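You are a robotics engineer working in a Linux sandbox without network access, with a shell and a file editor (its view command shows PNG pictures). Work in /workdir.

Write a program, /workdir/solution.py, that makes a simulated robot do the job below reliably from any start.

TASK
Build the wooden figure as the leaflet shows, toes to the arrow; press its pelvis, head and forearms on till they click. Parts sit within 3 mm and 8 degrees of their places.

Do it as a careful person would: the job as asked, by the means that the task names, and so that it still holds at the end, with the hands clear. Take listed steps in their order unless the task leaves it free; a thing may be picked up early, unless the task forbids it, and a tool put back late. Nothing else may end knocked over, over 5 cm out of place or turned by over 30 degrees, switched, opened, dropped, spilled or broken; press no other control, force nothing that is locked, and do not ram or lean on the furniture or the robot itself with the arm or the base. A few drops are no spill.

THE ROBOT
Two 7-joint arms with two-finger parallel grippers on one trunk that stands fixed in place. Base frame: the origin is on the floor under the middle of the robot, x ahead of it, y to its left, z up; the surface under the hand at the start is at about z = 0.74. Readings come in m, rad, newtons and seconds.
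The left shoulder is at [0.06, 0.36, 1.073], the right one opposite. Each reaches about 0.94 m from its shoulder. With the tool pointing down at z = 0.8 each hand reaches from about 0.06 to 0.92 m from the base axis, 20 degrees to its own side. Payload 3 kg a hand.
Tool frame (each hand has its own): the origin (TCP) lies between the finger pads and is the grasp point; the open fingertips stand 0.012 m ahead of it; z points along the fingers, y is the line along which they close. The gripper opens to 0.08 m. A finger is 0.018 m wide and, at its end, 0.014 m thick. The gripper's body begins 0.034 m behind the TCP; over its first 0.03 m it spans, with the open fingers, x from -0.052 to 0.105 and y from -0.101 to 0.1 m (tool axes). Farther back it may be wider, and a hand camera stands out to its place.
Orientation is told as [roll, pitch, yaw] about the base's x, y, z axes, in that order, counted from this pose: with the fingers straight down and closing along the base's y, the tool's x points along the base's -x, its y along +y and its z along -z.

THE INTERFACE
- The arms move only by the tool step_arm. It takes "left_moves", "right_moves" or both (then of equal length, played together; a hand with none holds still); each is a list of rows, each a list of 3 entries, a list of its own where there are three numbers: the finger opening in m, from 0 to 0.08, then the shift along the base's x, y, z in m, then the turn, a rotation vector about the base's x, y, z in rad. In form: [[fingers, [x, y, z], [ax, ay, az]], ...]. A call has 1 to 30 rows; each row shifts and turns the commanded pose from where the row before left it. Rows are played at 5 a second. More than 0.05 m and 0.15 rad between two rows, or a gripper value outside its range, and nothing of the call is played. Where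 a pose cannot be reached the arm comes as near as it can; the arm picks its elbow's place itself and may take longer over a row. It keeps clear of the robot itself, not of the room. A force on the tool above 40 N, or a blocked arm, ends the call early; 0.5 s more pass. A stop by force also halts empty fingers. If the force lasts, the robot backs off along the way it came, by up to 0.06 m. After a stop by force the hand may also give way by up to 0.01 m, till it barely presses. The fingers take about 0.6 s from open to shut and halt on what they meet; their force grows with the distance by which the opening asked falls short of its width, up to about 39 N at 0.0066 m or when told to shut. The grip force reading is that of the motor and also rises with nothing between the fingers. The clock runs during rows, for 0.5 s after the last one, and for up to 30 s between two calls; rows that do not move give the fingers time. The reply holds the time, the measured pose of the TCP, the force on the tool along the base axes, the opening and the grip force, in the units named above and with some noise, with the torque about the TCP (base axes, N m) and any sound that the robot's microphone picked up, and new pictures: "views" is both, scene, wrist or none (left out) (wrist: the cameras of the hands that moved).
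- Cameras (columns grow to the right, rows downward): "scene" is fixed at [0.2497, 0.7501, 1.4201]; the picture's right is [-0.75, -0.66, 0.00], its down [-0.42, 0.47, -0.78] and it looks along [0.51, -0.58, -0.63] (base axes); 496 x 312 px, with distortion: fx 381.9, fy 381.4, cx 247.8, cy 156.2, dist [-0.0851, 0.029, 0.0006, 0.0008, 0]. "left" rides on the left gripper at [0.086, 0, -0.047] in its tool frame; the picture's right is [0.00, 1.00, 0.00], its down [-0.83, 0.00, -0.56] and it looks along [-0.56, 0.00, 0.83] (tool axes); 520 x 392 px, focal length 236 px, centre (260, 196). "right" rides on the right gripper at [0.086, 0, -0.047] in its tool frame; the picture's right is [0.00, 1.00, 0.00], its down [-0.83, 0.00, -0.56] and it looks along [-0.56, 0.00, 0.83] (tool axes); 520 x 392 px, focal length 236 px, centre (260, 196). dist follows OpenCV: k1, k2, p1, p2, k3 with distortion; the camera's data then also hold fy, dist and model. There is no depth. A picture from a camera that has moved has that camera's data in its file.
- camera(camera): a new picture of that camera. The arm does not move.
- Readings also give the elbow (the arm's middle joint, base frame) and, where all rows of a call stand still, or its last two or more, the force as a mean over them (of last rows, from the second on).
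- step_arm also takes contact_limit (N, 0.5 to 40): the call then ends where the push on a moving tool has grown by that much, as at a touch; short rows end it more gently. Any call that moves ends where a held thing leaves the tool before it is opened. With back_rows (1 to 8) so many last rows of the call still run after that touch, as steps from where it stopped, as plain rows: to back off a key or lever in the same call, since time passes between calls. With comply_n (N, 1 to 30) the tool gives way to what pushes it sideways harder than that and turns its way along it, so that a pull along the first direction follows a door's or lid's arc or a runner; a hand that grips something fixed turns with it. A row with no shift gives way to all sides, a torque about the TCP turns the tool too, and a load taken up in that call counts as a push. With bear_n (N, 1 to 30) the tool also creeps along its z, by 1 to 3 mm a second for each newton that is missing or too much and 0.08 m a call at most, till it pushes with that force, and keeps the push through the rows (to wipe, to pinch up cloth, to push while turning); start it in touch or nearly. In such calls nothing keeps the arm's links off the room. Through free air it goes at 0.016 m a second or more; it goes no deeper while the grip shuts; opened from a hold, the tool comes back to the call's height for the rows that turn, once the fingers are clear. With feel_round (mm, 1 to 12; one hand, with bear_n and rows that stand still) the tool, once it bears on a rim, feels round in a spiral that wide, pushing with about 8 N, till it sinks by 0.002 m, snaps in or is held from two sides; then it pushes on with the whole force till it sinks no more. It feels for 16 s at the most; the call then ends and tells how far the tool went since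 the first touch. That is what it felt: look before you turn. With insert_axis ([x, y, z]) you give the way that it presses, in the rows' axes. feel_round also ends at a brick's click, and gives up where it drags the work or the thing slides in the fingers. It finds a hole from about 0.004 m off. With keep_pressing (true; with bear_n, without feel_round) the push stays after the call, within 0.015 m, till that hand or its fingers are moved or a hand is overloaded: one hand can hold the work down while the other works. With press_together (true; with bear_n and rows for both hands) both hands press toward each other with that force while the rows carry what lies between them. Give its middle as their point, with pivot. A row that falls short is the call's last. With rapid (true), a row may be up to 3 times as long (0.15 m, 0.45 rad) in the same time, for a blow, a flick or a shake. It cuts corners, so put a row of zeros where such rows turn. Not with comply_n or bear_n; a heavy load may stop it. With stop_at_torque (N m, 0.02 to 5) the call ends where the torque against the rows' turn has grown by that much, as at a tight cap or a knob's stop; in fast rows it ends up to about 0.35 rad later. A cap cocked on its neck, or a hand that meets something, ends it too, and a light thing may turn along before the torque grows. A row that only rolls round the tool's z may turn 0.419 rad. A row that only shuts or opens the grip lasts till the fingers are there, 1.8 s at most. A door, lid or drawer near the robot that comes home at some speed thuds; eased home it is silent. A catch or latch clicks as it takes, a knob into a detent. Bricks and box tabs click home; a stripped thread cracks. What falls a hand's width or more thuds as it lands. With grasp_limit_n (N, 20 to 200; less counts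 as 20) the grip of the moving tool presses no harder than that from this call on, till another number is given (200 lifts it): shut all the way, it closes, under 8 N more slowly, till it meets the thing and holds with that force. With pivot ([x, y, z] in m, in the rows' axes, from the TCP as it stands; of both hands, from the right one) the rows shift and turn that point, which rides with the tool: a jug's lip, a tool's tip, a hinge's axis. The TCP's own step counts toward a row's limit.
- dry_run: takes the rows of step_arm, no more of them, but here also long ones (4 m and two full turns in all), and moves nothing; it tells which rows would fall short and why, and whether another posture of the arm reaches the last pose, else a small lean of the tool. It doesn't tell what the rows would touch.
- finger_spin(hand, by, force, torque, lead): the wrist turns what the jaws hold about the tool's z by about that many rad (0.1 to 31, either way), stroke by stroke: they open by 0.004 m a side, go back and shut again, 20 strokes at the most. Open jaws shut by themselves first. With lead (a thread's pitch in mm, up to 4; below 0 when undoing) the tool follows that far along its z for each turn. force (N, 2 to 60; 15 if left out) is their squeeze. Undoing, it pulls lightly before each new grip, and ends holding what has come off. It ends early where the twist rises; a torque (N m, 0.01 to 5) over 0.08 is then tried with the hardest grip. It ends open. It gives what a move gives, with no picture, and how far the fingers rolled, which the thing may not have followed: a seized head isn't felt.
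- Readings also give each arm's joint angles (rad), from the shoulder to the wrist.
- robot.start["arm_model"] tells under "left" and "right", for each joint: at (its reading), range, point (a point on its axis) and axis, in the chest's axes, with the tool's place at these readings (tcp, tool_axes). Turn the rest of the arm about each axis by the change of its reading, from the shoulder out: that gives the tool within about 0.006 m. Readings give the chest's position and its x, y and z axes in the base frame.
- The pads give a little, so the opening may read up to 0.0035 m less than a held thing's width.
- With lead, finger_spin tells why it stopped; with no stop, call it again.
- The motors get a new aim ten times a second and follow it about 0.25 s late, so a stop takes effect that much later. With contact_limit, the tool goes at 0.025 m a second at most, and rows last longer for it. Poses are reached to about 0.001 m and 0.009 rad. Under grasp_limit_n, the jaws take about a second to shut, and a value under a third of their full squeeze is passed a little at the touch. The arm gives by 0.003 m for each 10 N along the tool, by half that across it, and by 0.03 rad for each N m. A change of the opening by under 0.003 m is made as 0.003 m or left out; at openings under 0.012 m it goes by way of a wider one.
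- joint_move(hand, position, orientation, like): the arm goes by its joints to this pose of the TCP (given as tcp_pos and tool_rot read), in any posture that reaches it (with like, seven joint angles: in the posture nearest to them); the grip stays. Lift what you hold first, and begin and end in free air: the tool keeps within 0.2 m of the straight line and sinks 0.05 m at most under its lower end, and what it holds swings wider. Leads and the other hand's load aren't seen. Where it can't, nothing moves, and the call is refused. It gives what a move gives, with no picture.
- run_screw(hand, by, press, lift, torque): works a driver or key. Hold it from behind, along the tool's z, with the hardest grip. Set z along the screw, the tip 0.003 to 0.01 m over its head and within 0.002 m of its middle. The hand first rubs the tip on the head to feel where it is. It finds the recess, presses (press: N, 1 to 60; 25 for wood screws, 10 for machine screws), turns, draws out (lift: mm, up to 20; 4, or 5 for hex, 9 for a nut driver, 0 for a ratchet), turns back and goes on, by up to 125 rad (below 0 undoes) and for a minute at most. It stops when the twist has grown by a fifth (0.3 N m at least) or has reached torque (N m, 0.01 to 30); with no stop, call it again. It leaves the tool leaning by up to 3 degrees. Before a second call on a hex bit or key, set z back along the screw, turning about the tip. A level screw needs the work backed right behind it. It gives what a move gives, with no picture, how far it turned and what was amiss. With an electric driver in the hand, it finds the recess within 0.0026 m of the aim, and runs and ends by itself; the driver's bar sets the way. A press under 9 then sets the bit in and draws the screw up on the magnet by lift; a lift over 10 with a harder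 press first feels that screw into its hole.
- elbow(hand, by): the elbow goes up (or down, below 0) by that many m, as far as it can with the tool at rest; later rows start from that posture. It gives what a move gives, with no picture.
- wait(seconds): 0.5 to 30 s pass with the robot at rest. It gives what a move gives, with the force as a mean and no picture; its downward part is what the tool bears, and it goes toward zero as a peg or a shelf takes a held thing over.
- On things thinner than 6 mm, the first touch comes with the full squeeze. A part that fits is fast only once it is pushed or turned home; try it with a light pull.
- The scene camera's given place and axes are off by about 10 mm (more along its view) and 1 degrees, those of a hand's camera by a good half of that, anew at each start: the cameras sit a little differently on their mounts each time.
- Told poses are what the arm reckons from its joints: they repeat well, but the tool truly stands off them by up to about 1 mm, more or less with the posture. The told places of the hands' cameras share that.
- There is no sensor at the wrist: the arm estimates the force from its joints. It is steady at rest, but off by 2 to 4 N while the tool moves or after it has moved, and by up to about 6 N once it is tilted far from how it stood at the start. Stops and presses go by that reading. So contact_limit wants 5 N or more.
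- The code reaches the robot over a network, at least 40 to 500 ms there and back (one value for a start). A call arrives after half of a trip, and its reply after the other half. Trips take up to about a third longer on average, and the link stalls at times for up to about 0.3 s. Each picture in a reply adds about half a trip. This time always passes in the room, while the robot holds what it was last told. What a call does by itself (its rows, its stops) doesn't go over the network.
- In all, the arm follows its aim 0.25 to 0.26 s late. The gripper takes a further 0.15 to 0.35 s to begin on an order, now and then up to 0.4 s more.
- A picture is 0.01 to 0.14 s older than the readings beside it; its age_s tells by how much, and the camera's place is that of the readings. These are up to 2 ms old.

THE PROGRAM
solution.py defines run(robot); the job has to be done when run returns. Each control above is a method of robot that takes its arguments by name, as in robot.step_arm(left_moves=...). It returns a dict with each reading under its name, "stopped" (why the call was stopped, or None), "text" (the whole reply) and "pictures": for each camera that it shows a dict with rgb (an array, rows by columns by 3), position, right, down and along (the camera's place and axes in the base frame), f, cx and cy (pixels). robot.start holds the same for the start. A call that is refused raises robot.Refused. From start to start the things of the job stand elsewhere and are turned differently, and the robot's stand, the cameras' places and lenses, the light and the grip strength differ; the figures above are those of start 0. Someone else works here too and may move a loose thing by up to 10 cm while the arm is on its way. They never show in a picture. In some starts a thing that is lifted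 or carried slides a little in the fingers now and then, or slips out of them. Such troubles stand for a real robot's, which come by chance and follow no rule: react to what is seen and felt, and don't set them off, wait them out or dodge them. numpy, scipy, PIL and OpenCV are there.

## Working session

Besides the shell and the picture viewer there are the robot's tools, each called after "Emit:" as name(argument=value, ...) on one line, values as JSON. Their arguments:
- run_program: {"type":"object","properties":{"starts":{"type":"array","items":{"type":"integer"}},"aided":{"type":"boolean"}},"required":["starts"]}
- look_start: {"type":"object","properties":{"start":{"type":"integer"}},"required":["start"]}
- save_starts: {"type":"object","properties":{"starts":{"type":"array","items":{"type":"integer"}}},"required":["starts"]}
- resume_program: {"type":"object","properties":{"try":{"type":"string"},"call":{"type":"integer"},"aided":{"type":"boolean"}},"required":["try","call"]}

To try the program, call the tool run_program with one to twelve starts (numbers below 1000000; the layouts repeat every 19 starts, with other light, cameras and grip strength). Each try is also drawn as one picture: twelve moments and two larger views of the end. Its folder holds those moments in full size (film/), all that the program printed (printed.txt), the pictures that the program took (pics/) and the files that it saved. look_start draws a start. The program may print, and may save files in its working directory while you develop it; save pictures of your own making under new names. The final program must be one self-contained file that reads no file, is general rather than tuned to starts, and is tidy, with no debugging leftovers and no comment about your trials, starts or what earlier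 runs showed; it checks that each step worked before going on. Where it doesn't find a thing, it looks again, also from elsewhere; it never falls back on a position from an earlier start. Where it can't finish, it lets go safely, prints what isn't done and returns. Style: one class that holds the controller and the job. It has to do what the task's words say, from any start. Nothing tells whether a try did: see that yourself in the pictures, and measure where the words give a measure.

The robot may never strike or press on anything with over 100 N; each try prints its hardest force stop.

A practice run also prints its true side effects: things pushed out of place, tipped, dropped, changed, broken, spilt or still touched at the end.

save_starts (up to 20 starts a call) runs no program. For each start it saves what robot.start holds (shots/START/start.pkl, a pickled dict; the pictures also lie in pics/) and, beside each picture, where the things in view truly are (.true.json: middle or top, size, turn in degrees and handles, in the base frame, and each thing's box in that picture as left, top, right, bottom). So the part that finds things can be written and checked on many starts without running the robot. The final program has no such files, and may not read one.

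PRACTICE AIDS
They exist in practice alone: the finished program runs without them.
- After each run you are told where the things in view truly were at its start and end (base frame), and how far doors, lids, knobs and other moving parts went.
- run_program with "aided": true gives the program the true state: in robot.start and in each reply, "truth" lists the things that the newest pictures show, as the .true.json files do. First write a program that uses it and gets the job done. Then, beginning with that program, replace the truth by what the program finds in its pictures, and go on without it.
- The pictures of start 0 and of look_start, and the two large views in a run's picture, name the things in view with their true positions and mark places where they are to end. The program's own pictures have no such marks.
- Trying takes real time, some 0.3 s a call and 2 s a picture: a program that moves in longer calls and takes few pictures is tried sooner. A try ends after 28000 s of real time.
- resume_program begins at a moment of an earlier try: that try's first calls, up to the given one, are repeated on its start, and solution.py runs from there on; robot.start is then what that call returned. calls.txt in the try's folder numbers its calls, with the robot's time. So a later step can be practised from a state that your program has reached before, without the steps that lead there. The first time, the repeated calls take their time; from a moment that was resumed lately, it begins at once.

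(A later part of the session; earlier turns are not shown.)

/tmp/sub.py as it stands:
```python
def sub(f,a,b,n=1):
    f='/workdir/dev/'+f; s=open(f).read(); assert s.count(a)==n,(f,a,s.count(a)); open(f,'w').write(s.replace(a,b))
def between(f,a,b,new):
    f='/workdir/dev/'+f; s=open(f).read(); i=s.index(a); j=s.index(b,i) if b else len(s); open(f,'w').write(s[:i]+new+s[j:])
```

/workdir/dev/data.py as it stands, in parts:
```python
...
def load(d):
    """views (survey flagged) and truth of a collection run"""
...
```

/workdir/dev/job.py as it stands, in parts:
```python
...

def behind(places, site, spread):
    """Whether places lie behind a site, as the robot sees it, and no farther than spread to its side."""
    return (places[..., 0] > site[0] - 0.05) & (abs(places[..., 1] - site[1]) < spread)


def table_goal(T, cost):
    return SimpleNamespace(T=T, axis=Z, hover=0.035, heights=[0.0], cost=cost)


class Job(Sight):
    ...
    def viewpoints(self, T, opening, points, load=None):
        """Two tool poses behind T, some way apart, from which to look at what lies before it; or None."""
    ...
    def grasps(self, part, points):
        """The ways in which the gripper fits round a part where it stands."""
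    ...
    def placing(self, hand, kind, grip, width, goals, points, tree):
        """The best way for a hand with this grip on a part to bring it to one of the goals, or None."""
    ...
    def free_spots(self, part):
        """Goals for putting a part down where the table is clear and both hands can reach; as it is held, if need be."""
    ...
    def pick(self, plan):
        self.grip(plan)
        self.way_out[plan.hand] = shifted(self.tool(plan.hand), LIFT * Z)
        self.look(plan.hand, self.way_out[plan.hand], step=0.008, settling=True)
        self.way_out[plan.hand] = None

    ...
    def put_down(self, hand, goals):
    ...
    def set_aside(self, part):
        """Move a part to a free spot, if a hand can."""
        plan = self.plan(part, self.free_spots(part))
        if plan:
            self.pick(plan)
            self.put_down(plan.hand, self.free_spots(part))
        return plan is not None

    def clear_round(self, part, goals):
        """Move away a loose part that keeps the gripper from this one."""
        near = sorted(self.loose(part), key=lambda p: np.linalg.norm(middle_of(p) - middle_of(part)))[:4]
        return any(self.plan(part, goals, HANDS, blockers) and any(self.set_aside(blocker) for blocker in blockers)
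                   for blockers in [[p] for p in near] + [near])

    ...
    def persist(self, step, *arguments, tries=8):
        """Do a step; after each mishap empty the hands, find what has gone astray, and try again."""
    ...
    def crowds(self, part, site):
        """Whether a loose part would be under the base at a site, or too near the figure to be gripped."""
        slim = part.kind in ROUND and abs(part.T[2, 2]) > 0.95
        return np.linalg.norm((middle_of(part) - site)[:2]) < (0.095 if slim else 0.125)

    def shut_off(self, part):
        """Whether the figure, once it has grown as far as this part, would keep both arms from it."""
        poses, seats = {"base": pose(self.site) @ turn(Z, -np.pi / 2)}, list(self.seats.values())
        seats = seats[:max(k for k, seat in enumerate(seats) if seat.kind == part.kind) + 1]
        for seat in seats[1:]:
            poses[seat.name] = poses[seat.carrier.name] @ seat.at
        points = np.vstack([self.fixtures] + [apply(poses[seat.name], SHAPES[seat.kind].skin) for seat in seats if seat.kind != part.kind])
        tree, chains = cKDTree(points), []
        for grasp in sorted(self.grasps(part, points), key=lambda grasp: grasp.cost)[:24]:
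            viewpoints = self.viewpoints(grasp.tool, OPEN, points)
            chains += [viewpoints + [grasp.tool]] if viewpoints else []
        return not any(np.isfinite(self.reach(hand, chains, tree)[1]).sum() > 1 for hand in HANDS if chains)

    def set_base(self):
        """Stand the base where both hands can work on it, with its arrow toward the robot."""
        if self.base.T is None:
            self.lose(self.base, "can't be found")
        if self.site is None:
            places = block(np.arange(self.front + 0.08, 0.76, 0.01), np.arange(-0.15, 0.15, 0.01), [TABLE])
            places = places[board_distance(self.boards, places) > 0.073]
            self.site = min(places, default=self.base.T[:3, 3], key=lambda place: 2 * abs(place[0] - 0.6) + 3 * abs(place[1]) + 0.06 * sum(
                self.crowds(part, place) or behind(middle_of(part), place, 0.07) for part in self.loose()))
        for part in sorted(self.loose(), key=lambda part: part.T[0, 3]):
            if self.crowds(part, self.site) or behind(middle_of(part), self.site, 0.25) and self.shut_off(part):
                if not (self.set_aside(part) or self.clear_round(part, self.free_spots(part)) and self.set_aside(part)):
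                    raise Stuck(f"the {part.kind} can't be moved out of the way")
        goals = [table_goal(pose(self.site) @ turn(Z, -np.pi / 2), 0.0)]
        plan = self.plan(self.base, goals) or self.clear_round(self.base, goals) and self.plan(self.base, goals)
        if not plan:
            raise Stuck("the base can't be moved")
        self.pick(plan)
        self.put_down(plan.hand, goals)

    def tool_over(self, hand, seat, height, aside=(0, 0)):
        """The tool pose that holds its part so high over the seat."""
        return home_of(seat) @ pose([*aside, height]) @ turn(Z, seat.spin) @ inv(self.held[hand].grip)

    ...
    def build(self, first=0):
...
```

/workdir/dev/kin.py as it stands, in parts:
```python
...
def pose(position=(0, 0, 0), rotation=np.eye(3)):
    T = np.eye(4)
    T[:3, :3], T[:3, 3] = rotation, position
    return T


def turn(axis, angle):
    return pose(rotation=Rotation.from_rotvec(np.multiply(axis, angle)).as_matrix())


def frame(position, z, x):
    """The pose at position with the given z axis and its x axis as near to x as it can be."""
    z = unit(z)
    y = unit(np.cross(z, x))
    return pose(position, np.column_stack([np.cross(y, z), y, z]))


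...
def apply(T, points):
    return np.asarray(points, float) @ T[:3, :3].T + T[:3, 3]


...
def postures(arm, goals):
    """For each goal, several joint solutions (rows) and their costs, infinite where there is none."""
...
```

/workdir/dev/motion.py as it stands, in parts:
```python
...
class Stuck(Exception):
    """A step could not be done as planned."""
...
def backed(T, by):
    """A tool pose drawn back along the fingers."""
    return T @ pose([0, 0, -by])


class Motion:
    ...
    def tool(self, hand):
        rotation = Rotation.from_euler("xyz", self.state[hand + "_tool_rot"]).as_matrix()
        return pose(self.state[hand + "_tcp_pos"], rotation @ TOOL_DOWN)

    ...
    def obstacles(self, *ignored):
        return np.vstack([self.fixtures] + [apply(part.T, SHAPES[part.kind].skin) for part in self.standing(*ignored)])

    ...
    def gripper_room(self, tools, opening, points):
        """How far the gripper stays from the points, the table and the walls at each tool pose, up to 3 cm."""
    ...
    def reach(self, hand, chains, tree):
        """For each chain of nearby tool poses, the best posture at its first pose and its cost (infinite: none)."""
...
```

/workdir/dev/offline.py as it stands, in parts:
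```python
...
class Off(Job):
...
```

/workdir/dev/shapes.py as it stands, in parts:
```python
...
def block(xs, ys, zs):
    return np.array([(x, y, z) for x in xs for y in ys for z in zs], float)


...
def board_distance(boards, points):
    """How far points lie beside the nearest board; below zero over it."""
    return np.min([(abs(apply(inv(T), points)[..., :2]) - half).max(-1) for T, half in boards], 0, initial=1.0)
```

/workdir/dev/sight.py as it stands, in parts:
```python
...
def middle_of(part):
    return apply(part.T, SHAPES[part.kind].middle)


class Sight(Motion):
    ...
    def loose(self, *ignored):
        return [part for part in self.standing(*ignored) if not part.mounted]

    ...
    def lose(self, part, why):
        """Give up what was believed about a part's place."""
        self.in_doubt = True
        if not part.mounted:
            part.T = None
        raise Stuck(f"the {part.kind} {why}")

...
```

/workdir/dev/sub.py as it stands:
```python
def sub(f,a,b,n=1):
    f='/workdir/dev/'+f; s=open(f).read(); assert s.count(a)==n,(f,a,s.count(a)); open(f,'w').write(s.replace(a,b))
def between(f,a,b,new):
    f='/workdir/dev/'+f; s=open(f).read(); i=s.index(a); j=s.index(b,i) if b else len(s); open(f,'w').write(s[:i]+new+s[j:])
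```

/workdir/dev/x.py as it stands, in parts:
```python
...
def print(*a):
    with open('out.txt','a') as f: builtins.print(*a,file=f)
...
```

```bash
cd /workdir; export OPENBLAS_NUM_THREADS=1; cp dev/net1.pkl dev/net.pkl; rm scenes/*; (python3 dev/offline.py make > /tmp/mk.txt 2>&1); cat /tmp/mk.txt; cat > /tmp/d.py <<'E'
import sys; sys.path.insert(0,'/workdir/dev')
from offline import *
job.fit=lambda k,T,*a,**kw:(T,1,100)
o=Off(pickle.load(open(f'/workdir/scenes/{sys.argv[1]}.pkl','rb')),False); o.persist=lambda step,*a:Job.persist(o,step,*a,tries=1)
try: o.build()
except Stuck as e: print(e)
print('site',o.site,'base',o.base.T[:2,3],o.front,o.back,o.end)
for p in o.loose():
  if p.kind==sys.argv[2]:
    print(p.kind,middle_of(p),p.T[:3,2],[(q.kind,1000*(middle_of(q)-middle_of(p))[:2]) for q in o.loose(p) if np.linalg.norm(middle_of(q)-middle_of(p))<0.13]); pts=o.obstacles(p); tree=cKDTree(pts)
    G=o.grasps(p,pts); print(len(G),len(o.grasps(p,o.fixtures)),len(o.free_spots(p)))
    for g in sorted(G,key=lambda g:g.cost)[:6]:
        vp=o.viewpoints(g.tool,OPEN,o.obstacles())
        print(g.width,g.tool[:3,2],g.tool[:3,0],bool(vp),[o.reach(h,[(vp or [])+[g.tool]],tree)[1][0].round(1) for h in HANDS],[np.isfinite(postures(o.arms[h],g.tool[None])[1]).any() for h in HANDS],[bool(o.placing(h,p.kind,g.grip,g.width,o.free_spots(p),pts,tree)) for h in HANDS])
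E
python3 /tmp/d.py 1 pelvis; python3 /tmp/d.py 4 pelvis;  python3 /tmp/d.py 5 shin
```

```text
0 [] ['pelvis', 'head'] [ 0.49  1.21 -0.52]
1 [] ['pelvis', 'head', 'thigh'] [ 0.49  1.22 -0.57]
2 [] ['pelvis', 'head'] [ 0.3   1.02 -0.52]
4 [] ['pelvis', 'head'] [ 0.49  1.21 -0.62]
5 [] ['pelvis', 'head'] [ 0.49  1.21 -0.62]
8 [] ['pelvis', 'head', 'foot', 'upper arm'] [ 0.49  1.22 -0.62]
10 ['knee'] ['pelvis', 'head'] [ 0.49  1.21 -0.57]
13 [] ['pelvis', 'head'] [ 0.34  1.07 -0.67]
15 [] ['pelvis', 'head'] [ 0.49  1.22 -0.67]
16 [] ['pelvis', 'neck', 'head'] [ 0.54  1.27 -0.62]
3 [] ['pelvis', 'head'] [ 0.3   1.02 -0.52]
6 [] ['pelvis', 'head', 'knee'] [ 0.49  1.22 -0.52]
7 [] ['pelvis', 'head'] [ 0.49  1.21 -0.57]
9 [] ['pelvis', 'head'] [ 0.5   1.22 -0.53]
the pelvis can't be moved out of the way
site [0.6  0.   0.74] base [ 0.71 -0.01] 0.49400000000000027 1.2160000000000009 -0.5739999999999997
pelvis [ 0.84 -0.05  0.76] [ 0.99 -0.06 -0.1 ] []
10 11 48
0.052 [-0.   -0.04 -1.  ] [-1.    0.05  0.  ] True [np.float64(inf), np.float64(inf)] [np.False_, np.False_] [True, True]
0.052 [-0.   -0.04 -1.  ] [ 1.   -0.05 -0.  ] True [np.float64(inf), np.float64(inf)] [np.False_, np.False_] [True, True]
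0.052 [-0.31 -0.02 -0.95] [-0.95  0.06  0.31] True [np.float64(inf), np.float64(inf)] [np.False_, np.False_] [True, True]
0.052 [ 0.31 -0.05 -0.95] [ 0.95 -0.04  0.31] True [np.float64(inf), np.float64(inf)] [np.False_, np.True_] [True, True]
0.052 [-0.31 -0.02 -0.95] [ 0.95 -0.06 -0.31] True [np.float64(inf), np.float64(inf)] [np.False_, np.False_] [True, True]
0.052 [-0.57  0.   -0.82] [-0.82  0.06  0.57] False [np.float64(inf), np.float64(inf)] [np.False_, np.False_] [True, True]
the pelvis can't be moved out of the way
site [ 0.6  -0.01  0.74] base [ 0.73 -0.07] 0.49400000000000027 1.2080000000000009 -0.6219999999999998
pelvis [ 0.86 -0.03  0.76] [ 0.46  0.88 -0.09] []
7 8 48
0.052 [ 0.04 -0.02 -1.  ] [-0.46 -0.89  0.  ] True [np.float64(inf), np.float64(inf)] [np.False_, np.False_] [True, True]
0.052 [ 0.04 -0.02 -1.  ] [ 0.46  0.89 -0.  ] True [np.float64(inf), np.float64(inf)] [np.False_, np.False_] [True, True]
0.052 [-0.1  -0.29 -0.95] [-0.45 -0.84  0.31] True [np.float64(inf), np.float64(inf)] [np.False_, np.False_] [True, True]
0.052 [ 0.18  0.25 -0.95] [-0.42 -0.85 -0.31] True [np.float64(inf), np.float64(inf)] [np.False_, np.False_] [True, True]
0.052 [ 0.18  0.25 -0.95] [0.42 0.85 0.31] True [np.float64(inf), np.float64(inf)] [np.False_, np.False_] [True, True]
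0.032 [-0.04 -0.08 -1.  ] [-0.89  0.46  0.  ] True [np.float64(inf), np.float64(inf)] [np.False_, np.False_] [True, True]
the shin can't be moved out of the way
site [ 0.6  -0.01  0.74] base [ 0.71 -0.04] 0.49400000000000027 1.2120000000000009 -0.6219999999999998
shin [0.56 0.12 0.77] [-0.  0.  1.] [('foot', array([-19.72, 115.14])), ('thigh', array([-12.61, -50.96])), ('foot', array([59.73, 41.47])), ('knee', array([ 80.24, -44.7 ]))]
75 132 48
0.02 [ 0. -0. -1.] [-0.87 -0.5  -0.  ] True [np.float64(0.1), np.float64(0.0)] [np.True_, np.True_] [True, True]
0.02 [ 0. -0. -1.] [-0.5  -0.87  0.  ] True [np.float64(0.1), np.float64(0.0)] [np.True_, np.True_] [True, True]
0.02 [ 0. -0. -1.] [-0. -1.  0.] True [np.float64(1.3), np.float64(0.0)] [np.True_, np.True_] [True, True]
0.02 [ 0.  0. -1.] [ 0.5  -0.87 -0.  ] True [np.float64(1.3), np.float64(0.1)] [np.True_, np.True_] [True, True]
0.02 [ 0. -0. -1.] [0.87 0.5  0.  ] True [np.float64(0.1), np.float64(0.2)] [np.True_, np.True_] [True, True]
0.02 [ 0. -0. -1.] [ 0.5   0.87 -0.  ] True [np.float64(0.1), np.float64(0.7)] [np.True_, np.True_] [True, True]
shin [ 0.85 -0.03  0.77] [-0.  0.  1.] [('chest', array([  59.69, -106.96]))]
92 120 48
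0.02 [ 0. -0. -1.] [-1.  0.  0.] True [np.float64(inf), np.float64(inf)] [np.False_, np.False_] [True, True]
0.02 [ 0. -0. -1.] [-0.87 -0.5  -0.  ] True [np.float64(inf), np.float64(inf)] [np.False_, np.False_] [True, True]
0.02 [ 0. -0. -1.] [-0.5  -0.87  0.  ] True [np.float64(inf), np.float64(inf)] [np.False_, np.False_] [True, True]
0.02 [ 0. -0. -1.] [-0. -1.  0.] True [np.float64(inf), np.float64(inf)] [np.False_, np.False_] [True, True]
0.02 [-0. -0. -1.] [ 0.5  -0.87 -0.  ] True [np.float64(inf), np.float64(inf)] [np.False_, np.False_] [True, True]
0.02 [-0. -0. -1.] [ 0.87 -0.5  -0.  ] True [np.float64(inf), np.float64(inf)] [np.False_, np.False_] [True, True]
```

```bash
cd /workdir; export OPENBLAS_NUM_THREADS=1; cat >> /tmp/d.py <<'E'
    line=p.T[:3,0]; point=apply(p.T,[0,0,0.015])
    for s in (1,-1):
      for t in (0,18,-18,35,-35,50,-50):
        T=frame(point,line[2]*line-Z,np.cross(Z,s*line))@turn(Y,np.radians(t))
        print(s,t,T[:3,2],*[1000*o.gripper_room([backed(T,b) for b in (0,.02,.045)],0.068,P) for P in (o.fixtures,apply(p.T,SHAPES[p.kind].skin),pts)],[np.isfinite(postures(o.arms[h],T[None])[1]).any()*1 for h in HANDS])
E
python3 /tmp/d.py 1 pelvis | tail -14 | sed 's/np.int64//g'
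```

```text
1 0 [-0.   -0.04 -1.  ] [ 4.65 24.64 30.  ] [ 4.65  9.34 25.69] [ 4.65 24.64 25.78] [(0), (0)]
1 18 [-0.31 -0.02 -0.95] [ 2.46 21.47 30.  ] [ 2.46  9.84 26.28] [ 2.46 21.47 30.  ] [(0), (0)]
1 -18 [ 0.31 -0.05 -0.95] [-5.82 13.18 30.  ] [-5.82  8.86 23.48] [-5.82 11.83  8.03] [(0), (1)]
1 35 [-0.57  0.   -0.82] [1.66 2.26 2.41] [ 1.66  9.69 24.89] [1.66 2.26 2.41] [(0), (0)]
1 -35 [ 0.57 -0.06 -0.82] [-38.46 -22.09  -1.63] [-38.46 -22.09  -1.63] [-38.46 -22.09  -1.63] [(0), (1)]
1 50 [-0.77  0.02 -0.64] [1.69 1.69 1.84] [ 0.    6.96 23.43] [1.69 1.69 1.84] [(0), (0)]
1 -50 [ 0.76 -0.06 -0.64] [-64.86 -52.01 -35.95] [-64.86 -52.01 -35.95] [-64.86 -52.01 -35.95] [(1), (1)]
-1 0 [-0.   -0.04 -1.  ] [ 4.65 24.64 30.  ] [ 4.65  9.34 25.69] [ 4.65 24.64 30.  ] [(0), (0)]
-1 18 [ 0.31 -0.05 -0.95] [ 2.46 21.47 30.  ] [ 2.46  8.86 23.48] [ 2.46 13.63 13.63] [(0), (1)]
-1 -18 [-0.31 -0.02 -0.95] [ 2.46 21.47 30.  ] [ 2.46  9.84 26.28] [ 2.46 21.47 30.  ] [(0), (0)]
-1 35 [ 0.57 -0.06 -0.82] [ 1.46 17.83 30.  ] [ 1.46  8.72 22.18] [0. 0. 0.] [(0), (1)]
-1 -35 [-0.57  0.   -0.82] [-16.46  -0.09   2.41] [-16.46  -0.09  20.37] [-16.46  -0.09   2.41] [(0), (0)]
-1 50 [ 0.76 -0.06 -0.64] [-16.49  -3.64  12.41] [-16.49  -3.64  12.41] [-16.49  -3.64   0.  ] [(1), (1)]
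-1 -50 [-0.77  0.02 -0.64] [-42.86 -30.01 -13.95] [-42.86 -30.01 -13.95] [-42.86 -30.01 -13.95] [(0), (0)]
```

```bash
cd /workdir/dev; export OPENBLAS_NUM_THREADS=1; python3 - <<'E'
from sub import *
between('job.py','    def set_base(self):','    def tool_over(','''    def base_places(self, width):
        places = block(np.arange(self.front + 0.08, 0.76, 0.01), np.arange(-width, width, 0.01), [TABLE])
        return places[board_distance(self.boards, places) > 0.073]

    def move_base(self, place):
        """Stand the base at a place with its arrow toward the robot, if a hand can."""
        goals = [table_goal(facing(place), 0.0)]
        shift, twist = gap(self.base.T, goals[0].T)
        if np.linalg.norm(shift) < 0.01 and abs(twist[2]) < 0.1:
            return True
        plan = self.plan(self.base, goals) or self.clear_round(self.base, goals) and self.plan(self.base, goals)
        if plan:
            self.pick(plan)
            self.put_down(plan.hand, goals)
        return bool(plan)

    def make_way(self, part):
        """Move the base to where it doesn't keep the arms from a part."""
        places, stood = self.base_places(0.45), self.base.T
        places = places[cKDTree(self.obstacles(self.base)[:, :2]).query(places[:, :2])[0] > 0.078]
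        while len(places):
            place = places[np.linalg.norm(places - self.site, axis=1).argmin()]
            self.base.T = facing(place)
            helps = self.plan(part, self.free_spots(part))
            self.base.T = stood
            if helps and self.move_base(place):
                return True
            places = places[np.linalg.norm(places - place, axis=1) > 0.07]
        return False

    def set_base(self):
        """Clear a site where both hands can work, and stand the base there."""
        if self.base.T is None:
            self.lose(self.base, "can't be found")
        if self.site is None:
            self.site = min(self.base_places(0.15), default=self.base.T[:3, 3], key=lambda place: 2 * abs(place[0] - 0.6) + 3 * abs(place[1])
                            + 0.06 * sum(self.crowds(part, place) or behind(middle_of(part), place, 0.07) for part in self.loose()))
        for part in sorted(self.loose(), key=lambda part: part.T[0, 3]):
            if self.crowds(part, self.site) or behind(middle_of(part), self.site, 0.25) and self.shut_off(part):
                if not (self.set_aside(part) or (self.clear_round(part, self.free_spots(part)) or self.make_way(part)) and self.set_aside(part)):
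                    raise Stuck(f"the {part.kind} can't be moved out of the way")
        if not self.move_base(self.site):
            raise Stuck("the base can't be moved")

''')
sub('job.py','''def behind(''','''def facing(place):
    """The base's pose at a place, with its arrow toward the robot."""
    return pose(place) @ turn(Z, -np.pi / 2)


def behind(''')
sub('job.py','{"base": pose(self.site) @ turn(Z, -np.pi / 2)}','{"base": facing(self.site)}')
E
cd ..; (timeout 570 python3 dev/offline.py '[1,3,4,5,6,7,8]' > /tmp/o1.txt 2>&1 &  timeout 570 python3 dev/offline.py '[9,10,13,15,16,0,2]' > /tmp/o2.txt 2>&1; wait); cat /tmp/o1.txt /tmp/o2.txt
```

```text
1 FAIL stand the base in reach 62 12s site[0.6 0. ] aside upper arm; aside head; NOASIDE pelvis; aside pelvis; NOASIDE thigh; !! the thigh can't be moved out of the way; NOASIDE thigh; !! the thigh can't be moved out of the way
3 ok 436 23s site[0.6  0.01] aside pelvis; aside neck
4 FAIL stand the base in reach 45 13s site[ 0.6  -0.01] aside knee; aside thigh; aside shin; NOASIDE pelvis; !! the pelvis can't be moved out of the way; NOASIDE pelvis; !! the pelvis can't be moved out of the way
5 FAIL stand the base in reach 47 19s site[ 0.6  -0.01] aside foot; NOASIDE shin; aside shin; NOASIDE chest; !! the chest can't be moved out of the way; NOASIDE chest; !! the chest can't be moved out of the way
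6 FAIL stand the base in reach 15 5s site[ 0.6  -0.02] aside upper arm; NOASIDE knee; !! the knee can't be moved out of the way; NOASIDE knee; !! the knee can't be moved out of the way
7 FAIL stand the base in reach 30 9s site[0.61 0.  ] aside foot; aside pelvis; NOASIDE neck; !! the neck can't be moved out of the way; NOASIDE neck; !! the neck can't be moved out of the way
8 FAIL stand the base in reach 31 11s site[0.58 0.  ] aside head; aside shin; !! the base can't be moved; !! the base can't be moved
9 FAIL stand the base in reach 45 5s site[0.6 0. ] aside neck; aside pelvis; aside chest; !! the base can't be moved; !! the base can't be moved
10 FAIL stand the base in reach 16 9s site[0.6 0. ] aside foot; NOASIDE chest; !! the chest can't be moved out of the way; NOASIDE chest; !! the chest can't be moved out of the way
13 ok 454 24s site[0.62 0.  ] aside foot; aside waist; aside pelvis
15 FAIL stand the base in reach 47 19s site[ 0.6  -0.03] aside foot; NOASIDE upper arm; NOASIDE chest; NOASIDE chest; aside knee; NOASIDE upper arm; !! the upper arm can't be moved out of the way; NOASIDE upper arm; NOASIDE chest; NOASIDE chest; aside thigh; NOASIDE upper arm; !! the upper arm can't be moved out of the way
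16 FAIL put the chest on 288 22s site[0.62 0.  ] NOASIDE waist; aside waist; aside upper arm; NOASIDE chest; !! no chest can be taken; NOASIDE chest; !! no chest can be taken
0 ok 449 30s site[0.6 0. ] aside pelvis; aside foot; aside upper arm
2 ok 406 22s site[0.64 0.  ] 
```

```bash
cd /workdir; wc -l dev/*.py; ls runs scenes
```

```text
     9 dev/c2.py
    71 dev/cal.py
    47 dev/collect.py
    51 dev/data.py
   213 dev/find.py
    85 dev/harness.py
   523 dev/job.py
    91 dev/kin.py
    77 dev/label.py
    29 dev/label2.py
    22 dev/m1.py
    29 dev/m2.py
     7 dev/m3.py
    13 dev/m4.py
   258 dev/motion.py
     4 dev/net.py
    67 dev/offline.py
    43 dev/refine.py
     7 dev/sh2.py
   134 dev/shapes.py
    13 dev/show.py
   196 dev/sight.py
     4 dev/sub.py
    13 dev/t1.py
    18 dev/t10.py
    17 dev/t2.py
     6 dev/t3.py
     9 dev/t4.py
    32 dev/t5.py
    16 dev/t6.py
    21 dev/t7.py
    25 dev/t8.py
     8 dev/t9.py
    94 dev/train.py
   236 dev/vision.py
    21 dev/vw.py
    50 dev/x.py
  2559 total
runs:
002_start0
003_start0
004_start5
005_start5
006_start19
006_start20
006_start21
006_start23
006_start24
006_start27
006_start29
006_start32
006_start34
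006_start35
007_start7
008_start7
009_start38
010_start39
010_start40
010_start41
010_start42
010_start43
010_start44
010_start45
010_start46
010_start47
010_start48
011_start38
012_start49
013_start50

scenes:
0.pkl
1.pkl
10.pkl
13.pkl
15.pkl
16.pkl
2.pkl
3.pkl
4.pkl
5.pkl
6.pkl
7.pkl
8.pkl
9.pkl
```

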